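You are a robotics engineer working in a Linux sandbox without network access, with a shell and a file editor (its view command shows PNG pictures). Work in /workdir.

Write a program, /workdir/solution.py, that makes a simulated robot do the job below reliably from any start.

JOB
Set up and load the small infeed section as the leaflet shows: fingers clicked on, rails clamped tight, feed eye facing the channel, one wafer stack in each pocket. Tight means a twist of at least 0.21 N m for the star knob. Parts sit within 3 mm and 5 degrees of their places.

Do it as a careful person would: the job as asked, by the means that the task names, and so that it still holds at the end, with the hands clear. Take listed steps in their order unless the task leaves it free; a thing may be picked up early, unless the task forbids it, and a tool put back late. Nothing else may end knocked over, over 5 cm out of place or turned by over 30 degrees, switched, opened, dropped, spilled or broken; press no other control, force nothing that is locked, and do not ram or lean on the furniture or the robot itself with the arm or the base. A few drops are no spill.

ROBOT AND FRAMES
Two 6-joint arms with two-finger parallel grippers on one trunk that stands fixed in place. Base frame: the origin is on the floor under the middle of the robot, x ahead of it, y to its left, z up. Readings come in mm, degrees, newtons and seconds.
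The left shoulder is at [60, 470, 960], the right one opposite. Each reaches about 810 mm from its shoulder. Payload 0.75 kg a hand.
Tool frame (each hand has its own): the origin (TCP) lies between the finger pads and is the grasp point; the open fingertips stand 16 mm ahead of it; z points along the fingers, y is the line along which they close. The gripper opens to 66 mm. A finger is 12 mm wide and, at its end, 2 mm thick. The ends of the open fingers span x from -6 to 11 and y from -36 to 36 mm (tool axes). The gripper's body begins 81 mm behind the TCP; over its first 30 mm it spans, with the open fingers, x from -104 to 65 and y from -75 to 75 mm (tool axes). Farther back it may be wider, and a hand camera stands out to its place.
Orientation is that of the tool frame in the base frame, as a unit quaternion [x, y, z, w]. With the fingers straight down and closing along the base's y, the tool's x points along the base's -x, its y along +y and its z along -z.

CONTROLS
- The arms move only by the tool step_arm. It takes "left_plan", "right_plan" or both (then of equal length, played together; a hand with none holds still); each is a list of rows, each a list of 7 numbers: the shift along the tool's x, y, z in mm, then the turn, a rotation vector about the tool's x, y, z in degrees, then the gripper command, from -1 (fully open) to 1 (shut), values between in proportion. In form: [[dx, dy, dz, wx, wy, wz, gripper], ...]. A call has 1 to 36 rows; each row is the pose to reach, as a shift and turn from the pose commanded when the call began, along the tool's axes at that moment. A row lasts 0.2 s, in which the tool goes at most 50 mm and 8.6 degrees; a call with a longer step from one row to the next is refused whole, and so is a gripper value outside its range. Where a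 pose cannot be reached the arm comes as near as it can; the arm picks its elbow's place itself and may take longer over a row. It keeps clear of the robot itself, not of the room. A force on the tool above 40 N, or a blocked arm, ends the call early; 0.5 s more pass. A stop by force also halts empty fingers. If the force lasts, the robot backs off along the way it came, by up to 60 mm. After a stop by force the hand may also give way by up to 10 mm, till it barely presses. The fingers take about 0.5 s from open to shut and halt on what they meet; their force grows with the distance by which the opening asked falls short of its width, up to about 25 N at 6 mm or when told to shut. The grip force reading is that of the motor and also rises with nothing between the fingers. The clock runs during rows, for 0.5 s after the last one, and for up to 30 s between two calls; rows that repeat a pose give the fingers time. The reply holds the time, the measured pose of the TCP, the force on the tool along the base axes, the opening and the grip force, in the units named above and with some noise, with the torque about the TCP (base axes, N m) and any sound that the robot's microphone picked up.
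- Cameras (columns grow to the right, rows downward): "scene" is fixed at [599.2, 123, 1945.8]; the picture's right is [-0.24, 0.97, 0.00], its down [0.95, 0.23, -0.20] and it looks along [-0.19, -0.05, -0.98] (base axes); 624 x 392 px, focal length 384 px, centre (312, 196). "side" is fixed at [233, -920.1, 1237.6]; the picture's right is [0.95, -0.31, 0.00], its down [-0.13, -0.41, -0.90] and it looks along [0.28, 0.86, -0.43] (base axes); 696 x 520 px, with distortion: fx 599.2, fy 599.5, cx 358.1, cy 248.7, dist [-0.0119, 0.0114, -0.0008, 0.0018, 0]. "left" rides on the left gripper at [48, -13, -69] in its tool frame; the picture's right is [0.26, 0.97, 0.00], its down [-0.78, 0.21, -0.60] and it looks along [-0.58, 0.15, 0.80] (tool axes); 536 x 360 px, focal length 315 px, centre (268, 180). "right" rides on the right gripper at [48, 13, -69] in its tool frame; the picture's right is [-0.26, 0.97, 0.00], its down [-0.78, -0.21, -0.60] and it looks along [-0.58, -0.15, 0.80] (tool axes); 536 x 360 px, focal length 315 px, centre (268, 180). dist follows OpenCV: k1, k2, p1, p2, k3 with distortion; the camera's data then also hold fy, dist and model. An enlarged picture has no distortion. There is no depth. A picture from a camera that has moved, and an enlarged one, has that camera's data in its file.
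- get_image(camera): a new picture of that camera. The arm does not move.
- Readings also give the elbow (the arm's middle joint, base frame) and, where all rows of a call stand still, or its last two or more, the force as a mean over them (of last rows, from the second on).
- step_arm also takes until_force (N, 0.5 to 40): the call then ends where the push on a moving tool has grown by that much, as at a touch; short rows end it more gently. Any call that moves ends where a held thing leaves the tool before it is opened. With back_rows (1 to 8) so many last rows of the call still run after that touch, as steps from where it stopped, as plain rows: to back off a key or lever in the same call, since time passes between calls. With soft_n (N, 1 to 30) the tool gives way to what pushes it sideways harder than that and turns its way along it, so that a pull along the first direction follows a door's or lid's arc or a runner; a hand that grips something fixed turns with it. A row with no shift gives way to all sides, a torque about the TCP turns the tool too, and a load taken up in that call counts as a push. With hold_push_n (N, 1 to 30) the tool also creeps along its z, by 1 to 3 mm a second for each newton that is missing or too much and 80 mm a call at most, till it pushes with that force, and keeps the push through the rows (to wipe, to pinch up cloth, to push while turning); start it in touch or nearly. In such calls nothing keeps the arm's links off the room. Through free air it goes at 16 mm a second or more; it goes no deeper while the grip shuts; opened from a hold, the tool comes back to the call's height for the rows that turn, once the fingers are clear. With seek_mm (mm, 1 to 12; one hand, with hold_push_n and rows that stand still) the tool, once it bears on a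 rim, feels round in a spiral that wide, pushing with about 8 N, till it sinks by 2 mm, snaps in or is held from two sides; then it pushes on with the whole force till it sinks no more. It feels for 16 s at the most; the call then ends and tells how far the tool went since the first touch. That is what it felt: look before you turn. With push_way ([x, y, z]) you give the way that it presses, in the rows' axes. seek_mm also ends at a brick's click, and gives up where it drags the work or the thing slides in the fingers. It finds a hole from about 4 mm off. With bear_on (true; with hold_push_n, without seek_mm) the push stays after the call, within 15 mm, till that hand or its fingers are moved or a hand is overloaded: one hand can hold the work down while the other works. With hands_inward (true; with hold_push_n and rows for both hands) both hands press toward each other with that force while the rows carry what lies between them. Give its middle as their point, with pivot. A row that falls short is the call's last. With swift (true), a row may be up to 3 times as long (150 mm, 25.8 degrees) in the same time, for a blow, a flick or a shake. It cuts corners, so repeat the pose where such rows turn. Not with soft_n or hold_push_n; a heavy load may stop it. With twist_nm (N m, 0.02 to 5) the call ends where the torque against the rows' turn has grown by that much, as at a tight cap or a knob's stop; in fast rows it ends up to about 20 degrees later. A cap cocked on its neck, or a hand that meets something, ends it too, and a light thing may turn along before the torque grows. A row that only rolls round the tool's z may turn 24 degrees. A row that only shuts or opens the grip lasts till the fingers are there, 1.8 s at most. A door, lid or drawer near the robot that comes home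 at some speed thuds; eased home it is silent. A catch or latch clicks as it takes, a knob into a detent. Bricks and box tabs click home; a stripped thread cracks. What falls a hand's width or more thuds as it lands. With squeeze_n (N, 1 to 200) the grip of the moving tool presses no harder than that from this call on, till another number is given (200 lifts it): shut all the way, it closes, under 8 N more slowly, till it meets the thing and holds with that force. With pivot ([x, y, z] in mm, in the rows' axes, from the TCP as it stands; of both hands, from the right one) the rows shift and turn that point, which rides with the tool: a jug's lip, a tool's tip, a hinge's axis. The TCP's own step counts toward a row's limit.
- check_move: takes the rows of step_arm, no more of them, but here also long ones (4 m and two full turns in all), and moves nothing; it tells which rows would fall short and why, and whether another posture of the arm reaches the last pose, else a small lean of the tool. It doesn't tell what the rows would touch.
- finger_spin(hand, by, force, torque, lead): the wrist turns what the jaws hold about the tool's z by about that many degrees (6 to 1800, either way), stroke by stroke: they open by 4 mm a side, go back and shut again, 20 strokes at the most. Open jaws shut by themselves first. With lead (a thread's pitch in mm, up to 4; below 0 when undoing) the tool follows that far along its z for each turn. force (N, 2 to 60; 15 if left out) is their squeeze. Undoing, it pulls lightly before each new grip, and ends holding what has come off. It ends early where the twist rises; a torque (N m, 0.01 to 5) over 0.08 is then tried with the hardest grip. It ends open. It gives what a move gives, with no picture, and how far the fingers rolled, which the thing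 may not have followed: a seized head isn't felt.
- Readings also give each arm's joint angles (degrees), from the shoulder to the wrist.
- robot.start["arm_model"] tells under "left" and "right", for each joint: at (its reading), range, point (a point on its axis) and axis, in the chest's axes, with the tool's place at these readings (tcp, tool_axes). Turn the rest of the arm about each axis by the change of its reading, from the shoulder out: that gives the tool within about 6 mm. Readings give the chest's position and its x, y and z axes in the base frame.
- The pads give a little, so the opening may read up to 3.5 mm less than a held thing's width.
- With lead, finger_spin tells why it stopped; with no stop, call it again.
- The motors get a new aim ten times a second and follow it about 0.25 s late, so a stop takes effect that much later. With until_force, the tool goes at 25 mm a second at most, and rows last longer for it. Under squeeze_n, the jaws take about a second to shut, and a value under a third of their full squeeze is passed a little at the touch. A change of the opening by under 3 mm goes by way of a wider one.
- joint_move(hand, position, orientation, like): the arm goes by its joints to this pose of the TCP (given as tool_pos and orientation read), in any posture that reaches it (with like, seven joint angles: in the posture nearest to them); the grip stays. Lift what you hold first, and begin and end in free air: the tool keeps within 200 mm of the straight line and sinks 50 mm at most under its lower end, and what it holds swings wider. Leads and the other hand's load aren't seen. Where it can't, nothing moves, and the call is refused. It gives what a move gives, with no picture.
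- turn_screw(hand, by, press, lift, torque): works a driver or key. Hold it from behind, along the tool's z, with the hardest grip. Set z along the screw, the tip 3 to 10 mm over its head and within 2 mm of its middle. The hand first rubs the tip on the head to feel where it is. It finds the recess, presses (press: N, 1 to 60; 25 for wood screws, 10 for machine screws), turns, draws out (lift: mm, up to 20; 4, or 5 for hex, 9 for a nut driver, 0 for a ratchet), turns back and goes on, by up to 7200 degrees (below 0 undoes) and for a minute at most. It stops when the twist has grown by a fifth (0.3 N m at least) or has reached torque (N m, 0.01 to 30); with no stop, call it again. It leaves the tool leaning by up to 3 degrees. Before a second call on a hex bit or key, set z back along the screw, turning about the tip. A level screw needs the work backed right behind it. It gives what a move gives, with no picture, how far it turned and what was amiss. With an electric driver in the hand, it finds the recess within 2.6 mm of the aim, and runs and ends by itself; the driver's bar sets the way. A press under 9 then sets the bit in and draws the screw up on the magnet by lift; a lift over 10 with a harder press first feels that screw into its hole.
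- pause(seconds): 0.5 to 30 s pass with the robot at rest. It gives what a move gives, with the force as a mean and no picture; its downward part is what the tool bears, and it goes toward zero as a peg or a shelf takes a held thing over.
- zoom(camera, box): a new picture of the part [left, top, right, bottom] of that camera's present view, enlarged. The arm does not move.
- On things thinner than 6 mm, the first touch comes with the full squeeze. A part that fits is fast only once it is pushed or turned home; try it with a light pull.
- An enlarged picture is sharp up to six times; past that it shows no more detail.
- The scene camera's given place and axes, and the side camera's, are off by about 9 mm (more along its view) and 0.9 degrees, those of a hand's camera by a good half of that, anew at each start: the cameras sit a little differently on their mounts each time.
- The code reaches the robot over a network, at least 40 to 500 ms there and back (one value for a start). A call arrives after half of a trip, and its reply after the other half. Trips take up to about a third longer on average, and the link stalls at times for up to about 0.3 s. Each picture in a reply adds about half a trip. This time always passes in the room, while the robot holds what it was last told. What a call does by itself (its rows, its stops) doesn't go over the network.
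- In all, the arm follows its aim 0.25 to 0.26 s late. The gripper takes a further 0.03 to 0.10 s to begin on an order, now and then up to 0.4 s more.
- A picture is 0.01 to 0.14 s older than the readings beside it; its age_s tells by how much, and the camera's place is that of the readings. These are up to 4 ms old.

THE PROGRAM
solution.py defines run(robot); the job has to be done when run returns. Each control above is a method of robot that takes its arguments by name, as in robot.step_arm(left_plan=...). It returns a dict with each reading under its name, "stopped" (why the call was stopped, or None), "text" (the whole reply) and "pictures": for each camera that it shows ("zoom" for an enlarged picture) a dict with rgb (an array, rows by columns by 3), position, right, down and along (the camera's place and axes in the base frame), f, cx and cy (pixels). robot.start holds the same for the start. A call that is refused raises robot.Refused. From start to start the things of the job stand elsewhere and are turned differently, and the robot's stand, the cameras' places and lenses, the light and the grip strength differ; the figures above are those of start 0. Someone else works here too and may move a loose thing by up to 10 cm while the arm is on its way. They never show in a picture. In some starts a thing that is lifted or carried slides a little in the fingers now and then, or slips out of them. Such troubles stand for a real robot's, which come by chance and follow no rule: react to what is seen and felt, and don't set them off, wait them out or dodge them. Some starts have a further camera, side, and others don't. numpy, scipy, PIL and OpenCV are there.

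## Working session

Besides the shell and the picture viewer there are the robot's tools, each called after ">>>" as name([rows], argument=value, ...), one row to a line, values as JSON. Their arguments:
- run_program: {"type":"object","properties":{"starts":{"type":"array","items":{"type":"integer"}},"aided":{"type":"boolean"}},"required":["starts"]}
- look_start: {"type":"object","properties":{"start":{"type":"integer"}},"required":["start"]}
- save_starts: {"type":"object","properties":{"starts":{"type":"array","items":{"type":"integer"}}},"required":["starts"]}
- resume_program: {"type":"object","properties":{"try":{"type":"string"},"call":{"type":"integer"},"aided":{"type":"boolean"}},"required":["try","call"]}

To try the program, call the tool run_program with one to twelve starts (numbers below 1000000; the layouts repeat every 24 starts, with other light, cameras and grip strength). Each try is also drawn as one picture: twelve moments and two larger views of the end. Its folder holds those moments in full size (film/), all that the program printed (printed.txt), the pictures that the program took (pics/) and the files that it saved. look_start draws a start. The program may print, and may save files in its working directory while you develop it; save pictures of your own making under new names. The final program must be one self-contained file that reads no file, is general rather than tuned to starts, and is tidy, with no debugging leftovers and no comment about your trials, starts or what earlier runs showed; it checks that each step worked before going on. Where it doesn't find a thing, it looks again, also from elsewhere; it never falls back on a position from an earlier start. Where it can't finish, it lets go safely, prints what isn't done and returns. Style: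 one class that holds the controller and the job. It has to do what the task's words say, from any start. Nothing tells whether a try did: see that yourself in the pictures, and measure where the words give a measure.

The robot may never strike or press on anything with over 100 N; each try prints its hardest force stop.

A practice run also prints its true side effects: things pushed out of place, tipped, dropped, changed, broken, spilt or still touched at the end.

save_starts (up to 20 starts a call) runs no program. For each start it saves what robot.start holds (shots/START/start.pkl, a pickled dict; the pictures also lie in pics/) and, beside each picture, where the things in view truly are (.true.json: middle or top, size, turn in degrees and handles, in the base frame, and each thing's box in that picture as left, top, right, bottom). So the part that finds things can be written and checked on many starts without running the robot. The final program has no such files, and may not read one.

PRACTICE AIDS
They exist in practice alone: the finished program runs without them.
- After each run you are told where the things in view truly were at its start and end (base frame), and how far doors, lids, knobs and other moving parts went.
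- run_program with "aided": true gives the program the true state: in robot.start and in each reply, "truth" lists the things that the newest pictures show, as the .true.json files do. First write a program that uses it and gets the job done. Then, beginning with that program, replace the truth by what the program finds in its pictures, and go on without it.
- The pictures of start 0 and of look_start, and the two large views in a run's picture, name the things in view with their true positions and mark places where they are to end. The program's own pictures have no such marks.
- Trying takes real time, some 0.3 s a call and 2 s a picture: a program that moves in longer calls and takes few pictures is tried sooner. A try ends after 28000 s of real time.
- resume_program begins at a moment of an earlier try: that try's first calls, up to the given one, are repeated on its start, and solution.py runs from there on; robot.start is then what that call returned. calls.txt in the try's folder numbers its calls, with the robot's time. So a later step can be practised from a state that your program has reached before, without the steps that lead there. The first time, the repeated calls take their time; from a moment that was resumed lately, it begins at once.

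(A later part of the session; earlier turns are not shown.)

>>> run_program(starts=[168,173,180,183,194,199,210,215])

```text
start 168: the program ran to its end; ended at 3147 s after 1354 calls; force stops 0; side effects: none; picture: runs/056_start168/film.png
truly, at the start (base frame, mm): short guide rail middle [377.0, -34.0, 749.0], turned -94.0 degrees; short guide rail middle [459.0, 10.0, 749.0], turned -90.0 degrees; small wafer stack middle [578.0, -315.0, 764.0], turned -43.0 degrees; small wafer stack middle [478.0, -369.0, 764.0], turned 111.0 degrees; small wafer stack middle [448.0, -478.0, 764.0], turned -47.0 degrees; small wafer stack middle [405.0, -347.0, 764.0], turned -89.0 degrees; small wafer stack middle [774.0, -312.0, 764.0], turned -152.0 degrees; small wafer stack middle [673.0, -373.0, 764.0], turned -14.0 degrees; pusher finger middle [655.0, 353.0, 764.0], turned -80.0 degrees; pusher finger middle [517.0, 495.0, 764.0], turned 12.0 degrees; pusher finger middle [747.0, 413.0, 764.0], turned 25.0 degrees; pusher finger middle [694.0, 295.0, 764.0], turned 61.0 degrees; pusher finger middle [378.0, 474.0, 764.0], turned -145.0 degrees; pusher finger middle [387.0, 337.0, 764.0], turned 129.0 degrees; pusher finger middle [520.0, 16.0, 764.0], turned 68.0 degrees; star knob middle [373.0, 389.0, 753.0], turned 138.0 degrees
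truly, at the end (base frame, mm): short guide rail middle [652.0, 31.0, 795.0], turned -90.0 degrees; short guide rail middle [558.0, 29.0, 795.0], turned -90.0 degrees; small wafer stack middle [605.0, -9.0, 809.0], turned 90.0 degrees; small wafer stack middle [605.0, 68.0, 808.0], turned -90.0 degrees; small wafer stack middle [605.0, -89.0, 808.0], turned -90.0 degrees; small wafer stack middle [605.0, -164.0, 809.0], turned 90.0 degrees; small wafer stack middle [605.0, 225.0, 808.0], turned -90.0 degrees; small wafer stack middle [605.0, 147.0, 808.0], turned 90.0 degrees; pusher finger middle [605.0, 108.0, 795.0], turned -90.0 degrees; pusher finger middle [605.0, 30.0, 795.0], turned -89.0 degrees; pusher finger middle [605.0, 186.0, 795.0], turned -89.0 degrees; pusher finger middle [605.0, 264.0, 795.0], turned 90.0 degrees; pusher finger middle [605.0, -126.0, 795.0], turned -90.0 degrees; pusher finger middle [605.0, -48.0, 795.0], turned -90.0 degrees; pusher finger middle [605.0, -204.0, 795.0], turned -90.0 degrees; star knob middle [652.0, -126.0, 817.0], turned -16.0 degrees
Trying again: the rail slipped out of the right hand
Trying again: the stack slipped out of the right hand
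Trying again: the stack slipped out of the right hand
The infeed section is set up and loaded.

start 173: the program ran to its end; ended at 2743 s after 1295 calls; force stops 1, the hardest at 40 N; side effects: none; picture: runs/056_start173/film.png
truly, at the start (base frame, mm): short guide rail middle [384.0, 113.0, 749.0], turned -94.0 degrees; short guide rail middle [459.0, 26.0, 749.0], turned -90.0 degrees; small wafer stack middle [642.0, -402.0, 764.0], turned -106.0 degrees; small wafer stack middle [435.0, -324.0, 764.0], turned 44.0 degrees; small wafer stack middle [567.0, -386.0, 764.0], turned 101.0 degrees; small wafer stack middle [450.0, -433.0, 764.0], turned -36.0 degrees; small wafer stack middle [661.0, -283.0, 764.0], turned 5.0 degrees; small wafer stack middle [525.0, -306.0, 764.0], turned 22.0 degrees; pusher finger middle [463.0, 351.0, 764.0], turned -135.0 degrees; pusher finger middle [588.0, 349.0, 764.0], turned -114.0 degrees; pusher finger middle [521.0, 311.0, 764.0], turned 49.0 degrees; pusher finger middle [419.0, 410.0, 764.0], turned 26.0 degrees; pusher finger middle [494.0, 401.0, 764.0], turned 97.0 degrees; pusher finger middle [745.0, 331.0, 764.0], turned 59.0 degrees; pusher finger middle [517.0, 165.0, 764.0], turned 135.0 degrees; star knob middle [639.0, 397.0, 753.0], turned -117.0 degrees
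truly, at the end (base frame, mm): short guide rail middle [652.0, 31.0, 795.0], turned -90.0 degrees; short guide rail middle [559.0, 30.0, 795.0], turned -90.0 degrees; small wafer stack middle [605.0, -87.0, 808.0], turned -90.0 degrees; small wafer stack middle [605.0, -10.0, 809.0], turned -90.0 degrees; small wafer stack middle [605.0, 70.0, 808.0], turned -90.0 degrees; small wafer stack middle [605.0, -165.0, 809.0], turned -90.0 degrees; small wafer stack middle [605.0, 226.0, 809.0], turned 90.0 degrees; small wafer stack middle [605.0, 148.0, 808.0], turned 90.0 degrees; pusher finger middle [605.0, -48.0, 795.0], turned 90.0 degrees; pusher finger middle [605.0, 108.0, 795.0], turned -91.0 degrees; pusher finger middle [605.0, 186.0, 795.0], turned 89.0 degrees; pusher finger middle [605.0, 30.0, 795.0], turned 91.0 degrees; pusher finger middle [605.0, -126.0, 795.0], turned -90.0 degrees; pusher finger middle [605.0, -204.0, 795.0], turned -90.0 degrees; pusher finger middle [605.0, 264.0, 795.0], turned 89.0 degrees; star knob middle [652.0, 186.0, 817.0], turned -73.0 degrees
Trying again: the left hand did not get round the finger
The infeed section is set up and loaded.

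start 180: the program ran to its end; ended at 2575 s after 1237 calls; force stops 0; side effects: none; picture: runs/056_start180/film.png
truly, at the start (base frame, mm): short guide rail middle [342.0, -137.0, 749.0], turned -88.0 degrees; short guide rail middle [409.0, -124.0, 749.0], turned -90.0 degrees; small wafer stack middle [560.0, -597.0, 764.0], turned 160.0 degrees; small wafer stack middle [335.0, -531.0, 764.0], turned 162.0 degrees; small wafer stack middle [470.0, -464.0, 764.0], turned -99.0 degrees; small wafer stack middle [439.0, -543.0, 764.0], turned -70.0 degrees; small wafer stack middle [669.0, -449.0, 764.0], turned -112.0 degrees; small wafer stack middle [723.0, -558.0, 764.0], turned 117.0 degrees; pusher finger middle [468.0, 37.0, 764.0], turned 60.0 degrees; pusher finger middle [291.0, 198.0, 764.0], turned -67.0 degrees; pusher finger middle [515.0, 208.0, 764.0], turned 85.0 degrees; pusher finger middle [640.0, 314.0, 764.0], turned 52.0 degrees; pusher finger middle [464.0, 273.0, 764.0], turned -172.0 degrees; pusher finger middle [447.0, 376.0, 764.0], turned 164.0 degrees; pusher finger middle [429.0, 338.0, 764.0], turned 171.0 degrees; star knob middle [590.0, 206.0, 753.0], turned -56.0 degrees
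truly, at the end (base frame, mm): short guide rail middle [602.0, -120.0, 795.0], turned -90.0 degrees; short guide rail middle [509.0, -120.0, 795.0], turned -90.0 degrees; small wafer stack middle [555.0, -80.0, 808.0], turned -90.0 degrees; small wafer stack middle [555.0, -158.0, 808.0], turned 90.0 degrees; small wafer stack middle [555.0, 76.0, 808.0], turned -90.0 degrees; small wafer stack middle [555.0, -236.0, 808.0], turned -90.0 degrees; small wafer stack middle [555.0, -1.0, 808.0], turned 90.0 degrees; small wafer stack middle [555.0, -314.0, 809.0], turned 90.0 degrees; pusher finger middle [555.0, 114.0, 795.0], turned 90.0 degrees; pusher finger middle [555.0, -120.0, 795.0], turned 90.0 degrees; pusher finger middle [555.0, 36.0, 795.0], turned 90.0 degrees; pusher finger middle [555.0, -354.0, 795.0], turned 90.0 degrees; pusher finger middle [555.0, -198.0, 795.0], turned 90.0 degrees; pusher finger middle [555.0, -276.0, 795.0], turned 91.0 degrees; pusher finger middle [555.0, -42.0, 795.0], turned 90.0 degrees; star knob middle [602.0, 35.0, 817.0], turned -58.0 degrees
The infeed section is set up and loaded.

start 183: the program ran to its end; ended at 2445 s after 1024 calls; force stops 0; side effects: none; picture: runs/056_start183/film.png
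truly, at the start (base frame, mm): short guide rail middle [282.0, -28.0, 749.0], turned -86.0 degrees; short guide rail middle [373.0, -71.0, 749.0], turned -91.0 degrees; small wafer stack middle [400.0, -420.0, 764.0], turned 167.0 degrees; small wafer stack middle [626.0, -391.0, 764.0], turned -18.0 degrees; small wafer stack middle [318.0, -373.0, 764.0], turned -125.0 degrees; small wafer stack middle [650.0, -307.0, 764.0], turned 57.0 degrees; small wafer stack middle [484.0, -339.0, 764.0], turned -38.0 degrees; small wafer stack middle [296.0, -499.0, 764.0], turned 92.0 degrees; pusher finger middle [316.0, 388.0, 764.0], turned -145.0 degrees; pusher finger middle [483.0, 362.0, 764.0], turned 168.0 degrees; pusher finger middle [529.0, 372.0, 764.0], turned -170.0 degrees; pusher finger middle [316.0, 304.0, 764.0], turned 3.0 degrees; pusher finger middle [714.0, 490.0, 764.0], turned 115.0 degrees; pusher finger middle [524.0, 328.0, 764.0], turned -104.0 degrees; pusher finger middle [649.0, 80.0, 764.0], turned -67.0 degrees; star knob middle [572.0, 445.0, 753.0], turned -178.0 degrees
truly, at the end (base frame, mm): short guide rail middle [552.0, 31.0, 795.0], turned -90.0 degrees; short guide rail middle [458.0, 29.0, 795.0], turned -90.0 degrees; small wafer stack middle [505.0, -86.0, 809.0], turned 90.0 degrees; small wafer stack middle [506.0, 146.0, 809.0], turned -87.0 degrees; small wafer stack middle [505.0, -9.0, 809.0], turned 90.0 degrees; small wafer stack middle [505.0, 224.0, 809.0], turned -90.0 degrees; small wafer stack middle [504.0, -164.0, 809.0], turned 88.0 degrees; small wafer stack middle [505.0, 68.0, 808.0], turned 90.0 degrees; pusher finger middle [505.0, -48.0, 795.0], turned -90.0 degrees; pusher finger middle [505.0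, 108.0, 795.0], turned 90.0 degrees; pusher finger middle [505.0, 186.0, 795.0], turned 90.0 degrees; pusher finger middle [505.0, 30.0, 795.0], turned 90.0 degrees; pusher finger middle [505.0, -126.0, 795.0], turned 90.0 degrees; pusher finger middle [505.0, -204.0, 795.0], turned 90.0 degrees; pusher finger middle [505.0, 264.0, 795.0], turned -89.0 degrees; star knob middle [551.0, -126.0, 817.0], turned 149.0 degrees
Trying again: the knob is no longer where it was
The infeed section is set up and loaded.

start 194: the program ran to its end; ended at 2943 s after 1356 calls; force stops 0; side effects: none; picture: runs/056_start194/film.png
truly, at the start (base frame, mm): short guide rail middle [336.0, -1.0, 749.0], turned -90.0 degrees; short guide rail middle [423.0, -38.0, 749.0], turned -92.0 degrees; small wafer stack middle [565.0, -372.0, 764.0], turned -90.0 degrees; small wafer stack middle [611.0, -519.0, 764.0], turned -176.0 degrees; small wafer stack middle [698.0, -343.0, 764.0], turned -91.0 degrees; small wafer stack middle [312.0, -407.0, 764.0], turned -8.0 degrees; small wafer stack middle [490.0, -386.0, 764.0], turned -69.0 degrees; small wafer stack middle [442.0, -514.0, 764.0], turned 99.0 degrees; pusher finger middle [472.0, 491.0, 764.0], turned 123.0 degrees; pusher finger middle [484.0, 411.0, 764.0], turned 65.0 degrees; pusher finger middle [392.0, 376.0, 764.0], turned 81.0 degrees; pusher finger middle [586.0, 373.0, 764.0], turned -126.0 degrees; pusher finger middle [313.0, 335.0, 764.0], turned 8.0 degrees; pusher finger middle [586.0, 309.0, 764.0], turned 8.0 degrees; pusher finger middle [556.0, 522.0, 764.0], turned -145.0 degrees; star knob middle [340.0, 381.0, 753.0], turned 88.0 degrees
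truly, at the end (base frame, mm): short guide rail middle [602.0, -20.0, 795.0], turned -90.0 degrees; short guide rail middle [509.0, -19.0, 795.0], turned -90.0 degrees; small wafer stack middle [555.0, -137.0, 809.0], turned 90.0 degrees; small wafer stack middle [555.0, 98.0, 808.0], turned 90.0 degrees; small wafer stack middle [555.0, -215.0, 808.0], turned -90.0 degrees; small wafer stack middle [555.0, 175.0, 809.0], turned -90.0 degrees; small wafer stack middle [555.0, 19.0, 808.0], turned -90.0 degrees; small wafer stack middle [555.0, -59.0, 808.0], turned 90.0 degrees; pusher finger middle [555.0, 58.0, 795.0], turned -90.0 degrees; pusher finger middle [555.0, -98.0, 795.0], turned 90.0 degrees; pusher finger middle [555.0, 214.0, 795.0], turned 90.0 degrees; pusher finger middle [555.0, 136.0, 795.0], turned -90.0 degrees; pusher finger middle [555.0, -254.0, 795.0], turned -89.0 degrees; pusher finger middle [555.0, -176.0, 795.0], turned -90.0 degrees; pusher finger middle [555.0, -20.0, 795.0], turned -90.0 degrees; star knob middle [602.0, -176.0, 817.0], turned 16.0 degrees
The infeed section is set up and loaded.

start 199: the program ran to its end; ended at 2858 s after 1364 calls; force stops 0; side effects: none; picture: runs/056_start199/film.png
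truly, at the start (base frame, mm): short guide rail middle [353.0, -16.0, 749.0], turned -90.0 degrees; short guide rail middle [409.0, 26.0, 749.0], turned -90.0 degrees; small wafer stack middle [543.0, -322.0, 764.0], turned -49.0 degrees; small wafer stack middle [636.0, -399.0, 764.0], turned 65.0 degrees; small wafer stack middle [407.0, -483.0, 764.0], turned -117.0 degrees; small wafer stack middle [447.0, -401.0, 764.0], turned -162.0 degrees; small wafer stack middle [685.0, -63.0, 764.0], turned -72.0 degrees; small wafer stack middle [318.0, -405.0, 764.0], turned 74.0 degrees; pusher finger middle [534.0, 343.0, 764.0], turned -146.0 degrees; pusher finger middle [628.0, 336.0, 764.0], turned -93.0 degrees; pusher finger middle [368.0, 479.0, 764.0], turned -166.0 degrees; pusher finger middle [331.0, 364.0, 764.0], turned -19.0 degrees; pusher finger middle [395.0, 373.0, 764.0], turned 60.0 degrees; pusher finger middle [418.0, 553.0, 764.0], turned -40.0 degrees; pusher finger middle [484.0, 392.0, 764.0], turned -117.0 degrees; star knob middle [728.0, 316.0, 753.0], turned -53.0 degrees
truly, at the end (base frame, mm): short guide rail middle [602.0, 31.0, 795.0], turned -90.0 degrees; short guide rail middle [509.0, 30.0, 795.0], turned -90.0 degrees; small wafer stack middle [555.0, -7.0, 808.0], turned 90.0 degrees; small wafer stack middle [555.0, -85.0, 808.0], turned 90.0 degrees; small wafer stack middle [555.0, 147.0, 809.0], turned 90.0 degrees; small wafer stack middle [555.0, 225.0, 809.0], turned 90.0 degrees; small wafer stack middle [555.0, -164.0, 808.0], turned -90.0 degrees; small wafer stack middle [555.0, 69.0, 809.0], turned -90.0 degrees; pusher finger middle [555.0, -204.0, 795.0], turned -90.0 degrees; pusher finger middle [555.0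, 264.0, 795.0], turned -90.0 degrees; pusher finger middle [555.0, -126.0, 795.0], turned -90.0 degrees; pusher finger middle [555.0, -48.0, 795.0], turned 90.0 degrees; pusher finger middle [555.0, 186.0, 795.0], turned 90.0 degrees; pusher finger middle [555.0, 30.0, 795.0], turned 90.0 degrees; pusher finger middle [555.0, 108.0, 795.0], turned -90.0 degrees; star knob middle [509.0, -126.0, 817.0], turned 5.0 degrees
Trying again: the knob does not go into its place
Trying again: the left hand's grip has to be planned anew
Trying again: the stack slipped out of the right hand
The infeed section is set up and loaded.

start 210: the program ran to its end; ended at 2374 s after 1069 calls; force stops 0; side effects: none; picture: runs/056_start210/film.png
truly, at the start (base frame, mm): short guide rail middle [291.0, -110.0, 749.0], turned -92.0 degrees; short guide rail middle [359.0, -74.0, 749.0], turned -90.0 degrees; small wafer stack middle [295.0, -411.0, 764.0], turned 4.0 degrees; small wafer stack middle [314.0, -559.0, 764.0], turned 35.0 degrees; small wafer stack middle [470.0, -367.0, 764.0], turned -147.0 degrees; small wafer stack middle [488.0, -448.0, 764.0], turned 180.0 degrees; small wafer stack middle [666.0, -356.0, 764.0], turned 176.0 degrees; small wafer stack middle [503.0, -571.0, 764.0], turned 7.0 degrees; pusher finger middle [389.0, 418.0, 764.0], turned -176.0 degrees; pusher finger middle [295.0, 424.0, 764.0], turned 163.0 degrees; pusher finger middle [435.0, 358.0, 764.0], turned -167.0 degrees; pusher finger middle [474.0, 292.0, 764.0], turned -58.0 degrees; pusher finger middle [737.0, 267.0, 764.0], turned 125.0 degrees; pusher finger middle [267.0, 309.0, 764.0], turned 8.0 degrees; pusher finger middle [532.0, 335.0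, 764.0], turned 36.0 degrees; star knob middle [616.0, 294.0, 753.0], turned -61.0 degrees
truly, at the end (base frame, mm): short guide rail middle [552.0, -70.0, 795.0], turned -90.0 degrees; short guide rail middle [458.0, -70.0, 795.0], turned -90.0 degrees; small wafer stack middle [505.0, -31.0, 808.0], turned 90.0 degrees; small wafer stack middle [505.0, -109.0, 809.0], turned 90.0 degrees; small wafer stack middle [505.0, -265.0, 808.0], turned -90.0 degrees; small wafer stack middle [505.0, -188.0, 808.0], turned 90.0 degrees; small wafer stack middle [505.0, 125.0, 808.0], turned -90.0 degrees; small wafer stack middle [505.0, 48.0, 809.0], turned 91.0 degrees; pusher finger middle [505.0, -148.0, 795.0], turned 90.0 degrees; pusher finger middle [505.0, -70.0, 795.0], turned -89.0 degrees; pusher finger middle [505.0, 8.0, 795.0], turned -90.0 degrees; pusher finger middle [505.0, -304.0, 795.0], turned 90.0 degrees; pusher finger middle [505.0, 164.0, 795.0], turned -90.0 degrees; pusher finger middle [505.0, -226.0, 795.0], turned 90.0 degrees; pusher finger middle [505.0, 86.0, 795.0], turned 90.0 degrees; star knob middle [552.0, 85.0, 817.0], turned -66.0 degrees
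Trying again: the stack slipped out of the right hand
Trying again: the stack slipped out of the right hand
The infeed section is set up and loaded.

start 215: the program ran to its end; ended at 2422 s after 1167 calls; force stops 0; side effects: none; picture: runs/056_start215/film.png
truly, at the start (base frame, mm): short guide rail middle [333.0, 180.0, 749.0], turned 86.0 degrees; short guide rail middle [421.0, 264.0, 749.0], turned 92.0 degrees; small wafer stack middle [372.0, -174.0, 764.0], turned -60.0 degrees; small wafer stack middle [328.0, -307.0, 764.0], turned -147.0 degrees; small wafer stack middle [508.0, -327.0, 764.0], turned -176.0 degrees; small wafer stack middle [653.0, -222.0, 764.0], turned -103.0 degrees; small wafer stack middle [550.0, -231.0, 764.0], turned 114.0 degrees; small wafer stack middle [511.0, -126.0, 764.0], turned 92.0 degrees; pusher finger middle [341.0, 588.0, 764.0], turned 138.0 degrees; pusher finger middle [379.0, 632.0, 764.0], turned 79.0 degrees; pusher finger middle [435.0, 549.0, 764.0], turned 131.0 degrees; pusher finger middle [421.0, 604.0, 764.0], turned -75.0 degrees; pusher finger middle [668.0, 271.0, 764.0], turned -143.0 degrees; pusher finger middle [579.0, 707.0, 764.0], turned -167.0 degrees; pusher finger middle [636.0, 553.0, 764.0], turned 74.0 degrees; star knob middle [509.0, 628.0, 753.0], turned 6.0 degrees
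truly, at the end (base frame, mm): short guide rail middle [602.0, 180.0, 795.0], turned 90.0 degrees; short guide rail middle [508.0, 181.0, 795.0], turned 90.0 degrees; small wafer stack middle [555.0, 63.0, 808.0], turned 90.0 degrees; small wafer stack middle [555.0, 219.0, 809.0], turned 90.0 degrees; small wafer stack middle [555.0, 296.0, 808.0], turned -90.0 degrees; small wafer stack middle [555.0, -15.0, 808.0], turned -90.0 degrees; small wafer stack middle [555.0, 141.0, 808.0], turned -90.0 degrees; small wafer stack middle [555.0, 375.0, 808.0], turned 90.0 degrees; pusher finger middle [555.0, 258.0, 795.0], turned 90.0 degrees; pusher finger middle [555.0, 336.0, 795.0], turned 90.0 degrees; pusher finger middle [555.0, 102.0, 795.0], turned 90.0 degrees; pusher finger middle [555.0, 24.0, 795.0], turned 90.0 degrees; pusher finger middle [555.0, 414.0, 795.0], turned -90.0 degrees; pusher finger middle [555.0, 180.0, 795.0], turned 90.0 degrees; pusher finger middle [555.0, -54.0, 795.0], turned -90.0 degrees; star knob middle [602.0, 24.0, 817.0], turned 25.0 degrees
The infeed section is set up and loaded.
```

```bash
cd /workdir; cat dev/endcheck.py | cut -c1-220; python dev/endcheck.py 056_start168:605,30 056_start173:605,30 056_start180:555,-120 056_start183:505,30 056_start194:555,-20 056_start199:555,30 056_start210:505,-70 056_start215:555,180
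```

```text
# usage: endcheck.py RUN:bedx,bedy ...  -> tmp/m1.png : per run the last zoom on the eye and on each knob + last wide picture
import sys, glob, json, numpy as np, cv2
rows=[]; N=140
for a in sys.argv[1:]:
    run,b=a.split(':'); bed=np.array([*map(float,b.split(',')),740.]); d=f'/workdir/runs/{run}'
    fs=sorted(glob.glob(d+'/pics/*.json'),key=lambda f:-int(f.split('/')[-1].split('_')[0])); cams=[(f,json.load(open(f))) for f in fs]; row=[]
    for k,p in enumerate([(86.5,-39.1,79)]+[(x,y,77) for x in (46.5,-46.5) for y in (156,-156)]):
        tile=np.zeros((N,N*3//2,3),np.uint8)
        for f,c in cams:
            r=bed+p-c['position']; z=r@c['along']
            if 'zoom' not in f or z<60 or np.linalg.norm(r)>330 or np.hypot(r@c['right']-(268-c['cx'])*z/c['f'],r@c['down']-(180-c['cy'])*z/c['f'])>(32 if k==0 else 20): continue
            tile=cv2.resize(cv2.imread(f[:-4]+'png'),(N*3//2,N),interpolation=cv2.INTER_AREA)
            cv2.putText(tile,run.split('start')[1]+' '+f.split('/')[-1].split('_')[0],(2,12),0,.4,(0,255,255)); break
        row.append(tile)
    rows.append(np.hstack(row))
cv2.imwrite('/workdir/tmp/m1.png',np.vstack(rows))
```

View /workdir/tmp/m1.png

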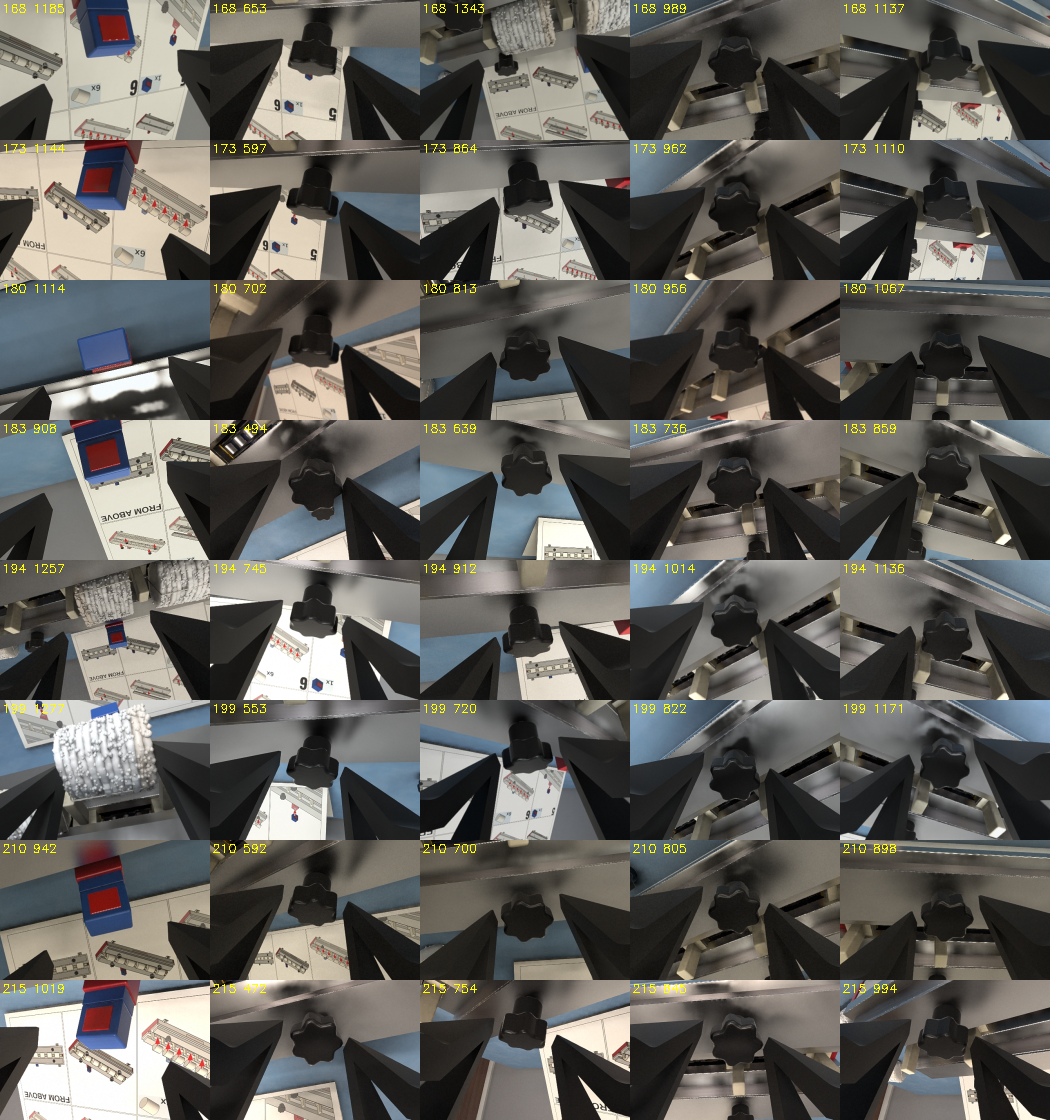

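```bash
cd /workdir && ls runs/056_start199; sed -n '500,502p' runs/056_start199/calls.txt | cut -c1-200; grep -il crack runs/056*/calls.txt runs/052*/out.txt; grep -n "crack" solution.py
```

```text
calls.txt
film
film.png
pics
printed.txt
solution.py
500 1077.5 s joint_move
501 1078.5 s step_arm
502 1078.6 s zoom
```

>>> run_program(starts=[171,177,178,188,193,198,203,213])

```text
start 171: the program ran to its end; ended at 2447 s after 1015 calls; force stops 0; side effects: none; picture: runs/057_start171/film.png
truly, at the start (base frame, mm): short guide rail middle [317.0, 48.0, 749.0], turned -90.0 degrees; short guide rail middle [413.0, 50.0, 749.0], turned -94.0 degrees; small wafer stack middle [356.0, -340.0, 764.0], turned -173.0 degrees; small wafer stack middle [453.0, -431.0, 764.0], turned -91.0 degrees; small wafer stack middle [360.0, -504.0, 764.0], turned -100.0 degrees; small wafer stack middle [541.0, -314.0, 764.0], turned 143.0 degrees; small wafer stack middle [653.0, -342.0, 764.0], turned -22.0 degrees; small wafer stack middle [464.0, -310.0, 764.0], turned -94.0 degrees; pusher finger middle [397.0, 407.0, 764.0], turned -9.0 degrees; pusher finger middle [635.0, 300.0, 764.0], turned 12.0 degrees; pusher finger middle [491.0, 469.0, 764.0], turned 126.0 degrees; pusher finger middle [495.0, 347.0, 764.0], turned 29.0 degrees; pusher finger middle [399.0, 333.0, 764.0], turned -104.0 degrees; pusher finger middle [450.0, 586.0, 764.0], turned -52.0 degrees; pusher finger middle [469.0, 386.0, 764.0], turned -12.0 degrees; star knob middle [390.0, 522.0, 753.0], turned 141.0 degrees
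truly, at the end (base frame, mm): short guide rail middle [508.0, 30.0, 795.0], turned -90.0 degrees; short guide rail middle [602.0, 30.0, 795.0], turned -90.0 degrees; small wafer stack middle [555.0, 146.0, 808.0], turned -90.0 degrees; small wafer stack middle [555.0, -9.0, 808.0], turned -90.0 degrees; small wafer stack middle [555.0, 69.0, 809.0], turned 90.0 degrees; small wafer stack middle [555.0, -165.0, 809.0], turned 90.0 degrees; small wafer stack middle [555.0, 225.0, 808.0], turned 90.0 degrees; small wafer stack middle [555.0, -86.0, 809.0], turned 90.0 degrees; pusher finger middle [555.0, -48.0, 795.0], turned -90.0 degrees; pusher finger middle [555.0, 264.0, 795.0], turned -90.0 degrees; pusher finger middle [555.0, 108.0, 795.0], turned 90.0 degrees; pusher finger middle [555.0, 186.0, 795.0], turned 90.0 degrees; pusher finger middle [555.0, -126.0, 795.0], turned -90.0 degrees; pusher finger middle [555.0, 30.0, 795.0], turned 90.0 degrees; pusher finger middle [555.0, -204.0, 795.0], turned -90.0 degrees; star knob middle [508.0, 186.0, 817.0], turned -174.0 degrees
The infeed section is set up and loaded.

start 177: the program ran to its end; ended at 2546 s after 1143 calls; force stops 0; side effects: none; picture: runs/057_start177/film.png
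truly, at the start (base frame, mm): short guide rail middle [344.0, -28.0, 749.0], turned -91.0 degrees; short guide rail middle [410.0, -113.0, 749.0], turned -89.0 degrees; small wafer stack middle [316.0, -332.0, 764.0], turned -179.0 degrees; small wafer stack middle [373.0, -449.0, 764.0], turned -166.0 degrees; small wafer stack middle [672.0, -443.0, 764.0], turned -103.0 degrees; small wafer stack middle [555.0, -418.0, 764.0], turned -142.0 degrees; small wafer stack middle [724.0, -254.0, 764.0], turned 164.0 degrees; small wafer stack middle [646.0, -359.0, 764.0], turned -76.0 degrees; pusher finger middle [414.0, 513.0, 764.0], turned 100.0 degrees; pusher finger middle [414.0, 324.0, 764.0], turned 86.0 degrees; pusher finger middle [366.0, 492.0, 764.0], turned 94.0 degrees; pusher finger middle [669.0, 330.0, 764.0], turned 115.0 degrees; pusher finger middle [340.0, 289.0, 764.0], turned -40.0 degrees; pusher finger middle [399.0, 406.0, 764.0], turned -166.0 degrees; pusher finger middle [637.0, 128.0, 765.0], turned -90.0 degrees; star knob middle [702.0, 443.0, 753.0], turned -116.0 degrees
truly, at the end (base frame, mm): short guide rail middle [602.0, -20.0, 795.0], turned -90.0 degrees; short guide rail middle [508.0, -20.0, 795.0], turned -90.0 degrees; small wafer stack middle [555.0, 19.0, 809.0], turned 90.0 degrees; small wafer stack middle [555.0, -58.0, 808.0], turned -90.0 degrees; small wafer stack middle [555.0, -138.0, 808.0], turned -90.0 degrees; small wafer stack middle [555.0, -215.0, 808.0], turned -90.0 degrees; small wafer stack middle [555.0, 174.0, 809.0], turned -90.0 degrees; small wafer stack middle [555.0, 96.0, 808.0], turned 90.0 degrees; pusher finger middle [555.0, -98.0, 795.0], turned -89.0 degrees; pusher finger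 middle [555.0, -254.0, 795.0], turned 90.0 degrees; pusher finger middle [555.0, 136.0, 795.0], turned 90.0 degrees; pusher finger middle [555.0, 58.0, 795.0], turned 90.0 degrees; pusher finger middle [555.0, -20.0, 795.0], turned -89.0 degrees; pusher finger middle [555.0, -176.0, 795.0], turned -89.0 degrees; pusher finger middle [555.0, 214.0, 795.0], turned 90.0 degrees; star knob middle [601.0, 136.0, 817.0], turned -167.0 degrees
Trying again: the stack slipped out of the right hand
Trying again: the stack slipped out of the right hand
The infeed section is set up and loaded.

start 178: the program ran to its end; ended at 3067 s after 1368 calls; force stops 5, the hardest at 40 N; side effects: none; picture: runs/057_start178/film.png
truly, at the start (base frame, mm): short guide rail middle [342.0, 123.0, 749.0], turned -91.0 degrees; short guide rail middle [425.0, 5.0, 749.0], turned -94.0 degrees; small wafer stack middle [730.0, -346.0, 764.0], turned 113.0 degrees; small wafer stack middle [404.0, -295.0, 764.0], turned 33.0 degrees; small wafer stack middle [444.0, -378.0, 764.0], turned 0.0 degrees; small wafer stack middle [539.0, -350.0, 764.0], turned 163.0 degrees; small wafer stack middle [521.0, -255.0, 764.0], turned -104.0 degrees; small wafer stack middle [648.0, -237.0, 764.0], turned 152.0 degrees; pusher finger middle [755.0, 367.0, 764.0], turned 30.0 degrees; pusher finger middle [354.0, 572.0, 764.0], turned -63.0 degrees; pusher finger middle [543.0, 554.0, 764.0], turned -7.0 degrees; pusher finger middle [418.0, 363.0, 764.0], turned 154.0 degrees; pusher finger middle [632.0, 534.0, 764.0], turned -46.0 degrees; pusher finger middle [540.0, 389.0, 764.0], turned 60.0 degrees; pusher finger middle [287.0, 215.0, 764.0], turned -108.0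 degrees; star knob middle [488.0, 481.0, 753.0], turned 38.0 degrees
truly, at the end (base frame, mm): short guide rail middle [601.0, 80.0, 795.0], turned -90.0 degrees; short guide rail middle [508.0, 81.0, 795.0], turned -90.0 degrees; small wafer stack middle [555.0, -115.0, 809.0], turned 90.0 degrees; small wafer stack middle [555.0, 42.0, 808.0], turned -90.0 degrees; small wafer stack middle [555.0, 120.0, 808.0], turned 90.0 degrees; small wafer stack middle [555.0, -38.0, 809.0], turned 90.0 degrees; small wafer stack middle [555.0, 197.0, 808.0], turned 90.0 degrees; small wafer stack middle [555.0, 274.0, 808.0], turned -90.0 degrees; pusher finger middle [555.0, 314.0, 795.0], turned -90.0 degrees; pusher finger middle [555.0, 2.0, 795.0], turned 90.0 degrees; pusher finger middle [555.0, 236.0, 795.0], turned -90.0 degrees; pusher finger middle [555.0, -154.0, 795.0], turned 90.0 degrees; pusher finger middle [555.0, 80.0, 795.0], turned -90.0 degrees; pusher finger middle [555.0, 158.0, 795.0], turned 90.0 degrees; pusher finger middle [555.0, -76.0, 795.0], turned -89.0 degrees; star knob middle [602.0, -76.0, 817.0], turned -8.0 degrees
Trying again: the knob does not go into its place
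Trying again: the stack is no longer where it was
The infeed section is set up and loaded.

start 188: the program ran to its end; ended at 2649 s after 1194 calls; force stops 0; side effects: none; picture: runs/057_start188/film.png
truly, at the start (base frame, mm): short guide rail middle [287.0, -66.0, 749.0], turned -90.0 degrees; short guide rail middle [350.0, -56.0, 749.0], turned -89.0 degrees; small wafer stack middle [348.0, -370.0, 764.0], turned 49.0 degrees; small wafer stack middle [518.0, -570.0, 764.0], turned -31.0 degrees; small wafer stack middle [623.0, -182.0, 764.0], turned -75.0 degrees; small wafer stack middle [454.0, -438.0, 764.0], turned 102.0 degrees; small wafer stack middle [607.0, -405.0, 764.0], turned -29.0 degrees; small wafer stack middle [338.0, -565.0, 764.0], turned -127.0 degrees; pusher finger middle [577.0, 352.0, 764.0], turned -33.0 degrees; pusher finger middle [407.0, 247.0, 764.0], turned -15.0 degrees; pusher finger middle [283.0, 216.0, 764.0], turned -121.0 degrees; pusher finger middle [404.0, 127.0, 764.0], turned -68.0 degrees; pusher finger middle [295.0, 286.0, 764.0], turned -86.0 degrees; pusher finger middle [745.0, 278.0, 764.0], turned 163.0 degrees; pusher finger middle [350.0, 382.0, 764.0], turned 114.0 degrees; star knob middle [346.0, 235.0, 753.0], turned -24.0 degrees
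truly, at the end (base frame, mm): short guide rail middle [552.0, -71.0, 795.0], turned -90.0 degrees; short guide rail middle [458.0, -69.0, 795.0], turned -90.0 degrees; small wafer stack middle [505.0, -109.0, 808.0], turned 90.0 degrees; small wafer stack middle [505.0, 126.0, 809.0], turned 90.0 degrees; small wafer stack middle [505.0, -265.0, 808.0], turned -90.0 degrees; small wafer stack middle [505.0, -31.0, 808.0], turned 90.0 degrees; small wafer stack middle [505.0, 48.0, 808.0], turned -90.0 degrees; small wafer stack middle [505.0, -187.0, 808.0], turned -90.0 degrees; pusher finger middle [505.0, -70.0, 795.0], turned -90.0 degrees; pusher finger middle [505.0, -148.0, 795.0], turned -90.0 degrees; pusher finger middle [505.0, -304.0, 795.0], turned -90.0 degrees; pusher finger middle [505.0, -226.0, 795.0], turned -90.0 degrees; pusher finger middle [505.0, 8.0, 795.0], turned 90.0 degrees; pusher finger middle [505.0, 164.0, 795.0], turned 91.0 degrees; pusher finger middle [505.0, 86.0, 795.0], turned 91.0 degrees; star knob middle [458.0, 87.0, 817.0], turned 103.0 degrees
Trying again: the stack slipped out of the right hand
The infeed section is set up and loaded.

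start 193: the program ran to its end; ended at 2469 s after 975 calls; force stops 0; side effects: none; picture: runs/057_start193/film.png
truly, at the start (base frame, mm): short guide rail middle [301.0, -14.0, 749.0], turned -91.0 degrees; short guide rail middle [370.0, -16.0, 749.0], turned -90.0 degrees; small wafer stack middle [306.0, -524.0, 764.0], turned 66.0 degrees; small wafer stack middle [496.0, -342.0, 764.0], turned 104.0 degrees; small wafer stack middle [633.0, -380.0, 764.0], turned 158.0 degrees; small wafer stack middle [633.0, -135.0, 764.0], turned -68.0 degrees; small wafer stack middle [411.0, -540.0, 764.0], turned 174.0 degrees; small wafer stack middle [390.0, -396.0, 764.0], turned -9.0 degrees; pusher finger middle [672.0, 379.0, 764.0], turned -78.0 degrees; pusher finger middle [609.0, 334.0, 764.0], turned 101.0 degrees; pusher finger middle [508.0, 286.0, 764.0], turned 22.0 degrees; pusher finger middle [579.0, 380.0, 764.0], turned -4.0 degrees; pusher finger middle [317.0, 399.0, 764.0], turned 8.0 degrees; pusher finger middle [369.0, 392.0, 764.0], turned -72.0 degrees; pusher finger middle [448.0, 393.0, 764.0], turned 75.0 degrees; star knob middle [492.0, 331.0, 753.0], turned -83.0 degrees
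truly, at the end (base frame, mm): short guide rail middle [552.0, -20.0, 795.0], turned -90.0 degrees; short guide rail middle [458.0, -20.0, 795.0], turned -90.0 degrees; small wafer stack middle [505.0, -60.0, 808.0], turned -90.0 degrees; small wafer stack middle [505.0, 20.0, 808.0], turned 90.0 degrees; small wafer stack middle [505.0, 174.0, 809.0], turned -90.0 degrees; small wafer stack middle [505.0, -215.0, 809.0], turned -90.0 degrees; small wafer stack middle [505.0, 97.0, 808.0], turned 90.0 degrees; small wafer stack middle [505.0, -137.0, 809.0], turned -90.0 degrees; pusher finger middle [505.0, 58.0, 795.0], turned -90.0 degrees; pusher finger middle [505.0, -254.0, 795.0], turned 90.0 degrees; pusher finger middle [505.0, 214.0, 795.0], turned 90.0 degrees; pusher finger middle [505.0, 136.0, 795.0], turned -90.0 degrees; pusher finger middle [505.0, -98.0, 795.0], turned -90.0 degrees; pusher finger middle [505.0, -176.0, 795.0], turned 90.0 degrees; pusher finger middle [505.0, -20.0, 795.0], turned 90.0 degrees; star knob middle [552.0, -176.0, 817.0], turned -32.0 degrees
The infeed section is set up and loaded.

start 198: the program ran to its end; ended at 2441 s after 1105 calls; force stops 0; side effects: none; picture: runs/057_start198/film.png
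truly, at the start (base frame, mm): short guide rail middle [271.0, -31.0, 749.0], turned -92.0 degrees; short guide rail middle [371.0, -101.0, 749.0], turned -90.0 degrees; small wafer stack middle [319.0, -418.0, 764.0], turned -24.0 degrees; small wafer stack middle [291.0, -550.0, 764.0], turned -59.0 degrees; small wafer stack middle [720.0, -446.0, 764.0], turned 161.0 degrees; small wafer stack middle [378.0, -538.0, 764.0], turned 98.0 degrees; small wafer stack middle [480.0, -536.0, 764.0], turned 73.0 degrees; small wafer stack middle [477.0, -426.0, 764.0], turned -174.0 degrees; pusher finger middle [267.0, 434.0, 764.0], turned 110.0 degrees; pusher finger middle [482.0, 262.0, 764.0], turned 62.0 degrees; pusher finger middle [416.0, 357.0, 764.0], turned -121.0 degrees; pusher finger middle [371.0, 268.0, 764.0], turned -161.0 degrees; pusher finger middle [553.0, 429.0, 764.0], turned -110.0 degrees; pusher finger middle [507.0, 464.0, 764.0], turned 118.0 degrees; pusher finger middle [352.0, 377.0, 764.0], turned -162.0 degrees; star knob middle [644.0, 153.0, 753.0], turned -56.0 degrees
truly, at the end (base frame, mm): short guide rail middle [459.0, -70.0, 795.0], turned -90.0 degrees; short guide rail middle [552.0, -70.0, 795.0], turned -90.0 degrees; small wafer stack middle [505.0, -188.0, 808.0], turned -90.0 degrees; small wafer stack middle [505.0, -266.0, 808.0], turned -90.0 degrees; small wafer stack middle [505.0, 126.0, 809.0], turned -90.0 degrees; small wafer stack middle [505.0, -109.0, 809.0], turned 90.0 degrees; small wafer stack middle [505.0, -30.0, 809.0], turned 90.0 degrees; small wafer stack middle [505.0, 48.0, 808.0], turned -90.0 degrees; pusher finger middle [505.0, -226.0, 795.0], turned 90.0 degrees; pusher finger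 middle [505.0, 86.0, 795.0], turned 89.0 degrees; pusher finger middle [505.0, -148.0, 795.0], turned -90.0 degrees; pusher finger middle [505.0, 164.0, 795.0], turned -90.0 degrees; pusher finger middle [505.0, -304.0, 795.0], turned -90.0 degrees; pusher finger middle [505.0, -70.0, 795.0], turned 90.0 degrees; pusher finger middle [505.0, 8.0, 795.0], turned -90.0 degrees; star knob middle [459.0, -226.0, 817.0], turned -8.0 degrees
Trying again: the knob is no longer where it was
The infeed section is set up and loaded.

start 203: the program ran to its end; ended at 2617 s after 1108 calls; force stops 0; side effects: none; picture: runs/057_start203/film.png
truly, at the start (base frame, mm): short guide rail middle [342.0, -45.0, 749.0], turned -90.0 degrees; short guide rail middle [409.0, -5.0, 749.0], turned -91.0 degrees; small wafer stack middle [726.0, -263.0, 764.0], turned 92.0 degrees; small wafer stack middle [517.0, -369.0, 764.0], turned 124.0 degrees; small wafer stack middle [689.0, -559.0, 764.0], turned 168.0 degrees; small wafer stack middle [324.0, -542.0, 764.0], turned -12.0 degrees; small wafer stack middle [441.0, -458.0, 764.0], turned -63.0 degrees; small wafer stack middle [532.0, -472.0, 764.0], turned 37.0 degrees; pusher finger middle [645.0, 336.0, 764.0], turned 116.0 degrees; pusher finger middle [353.0, 271.0, 764.0], turned 37.0 degrees; pusher finger middle [449.0, 345.0, 764.0], turned 47.0 degrees; pusher finger middle [467.0, -58.0, 764.0], turned 53.0 degrees; pusher finger middle [311.0, 261.0, 764.0], turned 57.0 degrees; pusher finger middle [574.0, 338.0, 764.0], turned 90.0 degrees; pusher finger middle [420.0, 290.0, 764.0], turned 43.0 degrees; star knob middle [384.0, 358.0, 753.0], turned -36.0 degrees
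truly, at the end (base frame, mm): short guide rail middle [509.0, -21.0, 795.0], turned -90.0 degrees; short guide rail middle [601.0, -20.0, 795.0], turned -90.0 degrees; small wafer stack middle [555.0, -214.0, 808.0], turned 90.0 degrees; small wafer stack middle [555.0, -60.0, 809.0], turned 90.0 degrees; small wafer stack middle [555.0, 175.0, 808.0], turned -90.0 degrees; small wafer stack middle [555.0, 97.0, 808.0], turned 90.0 degrees; small wafer stack middle [555.0, 18.0, 809.0], turned 90.0 degrees; small wafer stack middle [555.0, -137.0, 808.0], turned 90.0 degrees; pusher finger middle [555.0, 58.0, 795.0], turned 89.0 degrees; pusher finger middle [555.0, 136.0, 795.0], turned 89.0 degrees; pusher finger middle [555.0, -176.0, 795.0], turned -90.0 degrees; pusher finger middle [555.0, 214.0, 795.0], turned 89.0 degrees; pusher finger middle [555.0, -254.0, 795.0], turned 90.0 degrees; pusher finger middle [555.0, -20.0, 795.0], turned 90.0 degrees; pusher finger middle [555.0, -98.0, 795.0], turned -90.0 degrees; star knob middle [509.0, -176.0, 817.0], turned 12.0 degrees
Trying again: the left hand did not get round the finger
The infeed section is set up and loaded.

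start 213: the program ran to its end; ended at 2540 s after 1180 calls; force stops 0; side effects: none; picture: runs/057_start213/film.png
truly, at the start (base frame, mm): short guide rail middle [314.0, 26.0, 749.0], turned -89.0 degrees; short guide rail middle [387.0, -52.0, 749.0], turned -90.0 degrees; small wafer stack middle [319.0, -278.0, 764.0], turned 162.0 degrees; small wafer stack middle [779.0, -322.0, 764.0], turned 112.0 degrees; small wafer stack middle [708.0, -357.0, 764.0], turned 90.0 degrees; small wafer stack middle [360.0, -502.0, 764.0], turned -157.0 degrees; small wafer stack middle [665.0, -168.0, 764.0], turned -160.0 degrees; small wafer stack middle [355.0, -400.0, 764.0], turned 98.0 degrees; pusher finger middle [440.0, 525.0, 764.0], turned -92.0 degrees; pusher finger middle [661.0, 341.0, 764.0], turned -163.0 degrees; pusher finger middle [675.0, 415.0, 764.0], turned 170.0 degrees; pusher finger middle [336.0, 513.0, 764.0], turned -23.0 degrees; pusher finger middle [485.0, 287.0, 764.0], turned -167.0 degrees; pusher finger middle [446.0, 76.0, 764.0], turned 37.0 degrees; pusher finger middle [423.0, 353.0, 764.0], turned -126.0 degrees; star knob middle [690.0, 192.0, 753.0], turned 7.0 degrees
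truly, at the end (base frame, mm): short guide rail middle [602.0, -20.0, 795.0], turned -90.0 degrees; short guide rail middle [508.0, -19.0, 795.0], turned -90.0 degrees; small wafer stack middle [555.0, -58.0, 808.0], turned 90.0 degrees; small wafer stack middle [555.0, 174.0, 808.0], turned -90.0 degrees; small wafer stack middle [555.0, -136.0, 809.0], turned 90.0 degrees; small wafer stack middle [555.0, 97.0, 808.0], turned -90.0 degrees; small wafer stack middle [555.0, -215.0, 809.0], turned -90.0 degrees; small wafer stack middle [555.0, 19.0, 808.0], turned 90.0 degrees; pusher finger middle [555.0, 136.0, 795.0], turned -90.0 degrees; pusher finger middle [555.0, -176.0, 795.0], turned 90.0 degrees; pusher finger middle [555.0, -98.0, 795.0], turned 90.0 degrees; pusher finger middle [555.0, -20.0, 795.0], turned 91.0 degrees; pusher finger middle [555.0, 214.0, 795.0], turned -90.0 degrees; pusher finger middle [555.0, -254.0, 795.0], turned 90.0 degrees; pusher finger middle [555.0, 58.0, 795.0], turned 90.0 degrees; star knob middle [509.0, -175.0, 817.0], turned 84.0 degrees
Trying again: the knob is no longer where it was
Trying again: the left hand did not get round the knob
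The infeed section is set up and loaded.
```

```bash
cd /workdir; python dev/endcheck.py 057_start171:555,30 057_start177:555,-20 057_start178:555,80 057_start188:505,-70 057_start193:505,-20 057_start198:505,-70 057_start203:555,-20 057_start213:555,-20; python - <<'EOF'
import glob,cv2,numpy as np
fs=sorted(glob.glob('/workdir/runs/056_start199/pics/*zoom.png'),key=lambda f:int(f.split('/')[-1].split('_')[0]))
fs=[f for f in fs if 1171<int(f.split('/')[-1].split('_')[0])<1290][:15]
t=[cv2.putText(cv2.resize(cv2.imread(f),(210,140),interpolation=cv2.INTER_AREA),f.split('/')[-1][:4],(2,12),0,.4,(0,255,255)) for f in fs]
t+=[0*t[0]]*(-len(t)%5)
cv2.imwrite('/workdir/tmp/m2.png',np.vstack([np.hstack(t[i:i+5]) for i in range(0,len(t),5)]))
EOF
```

```text
(no output)
```

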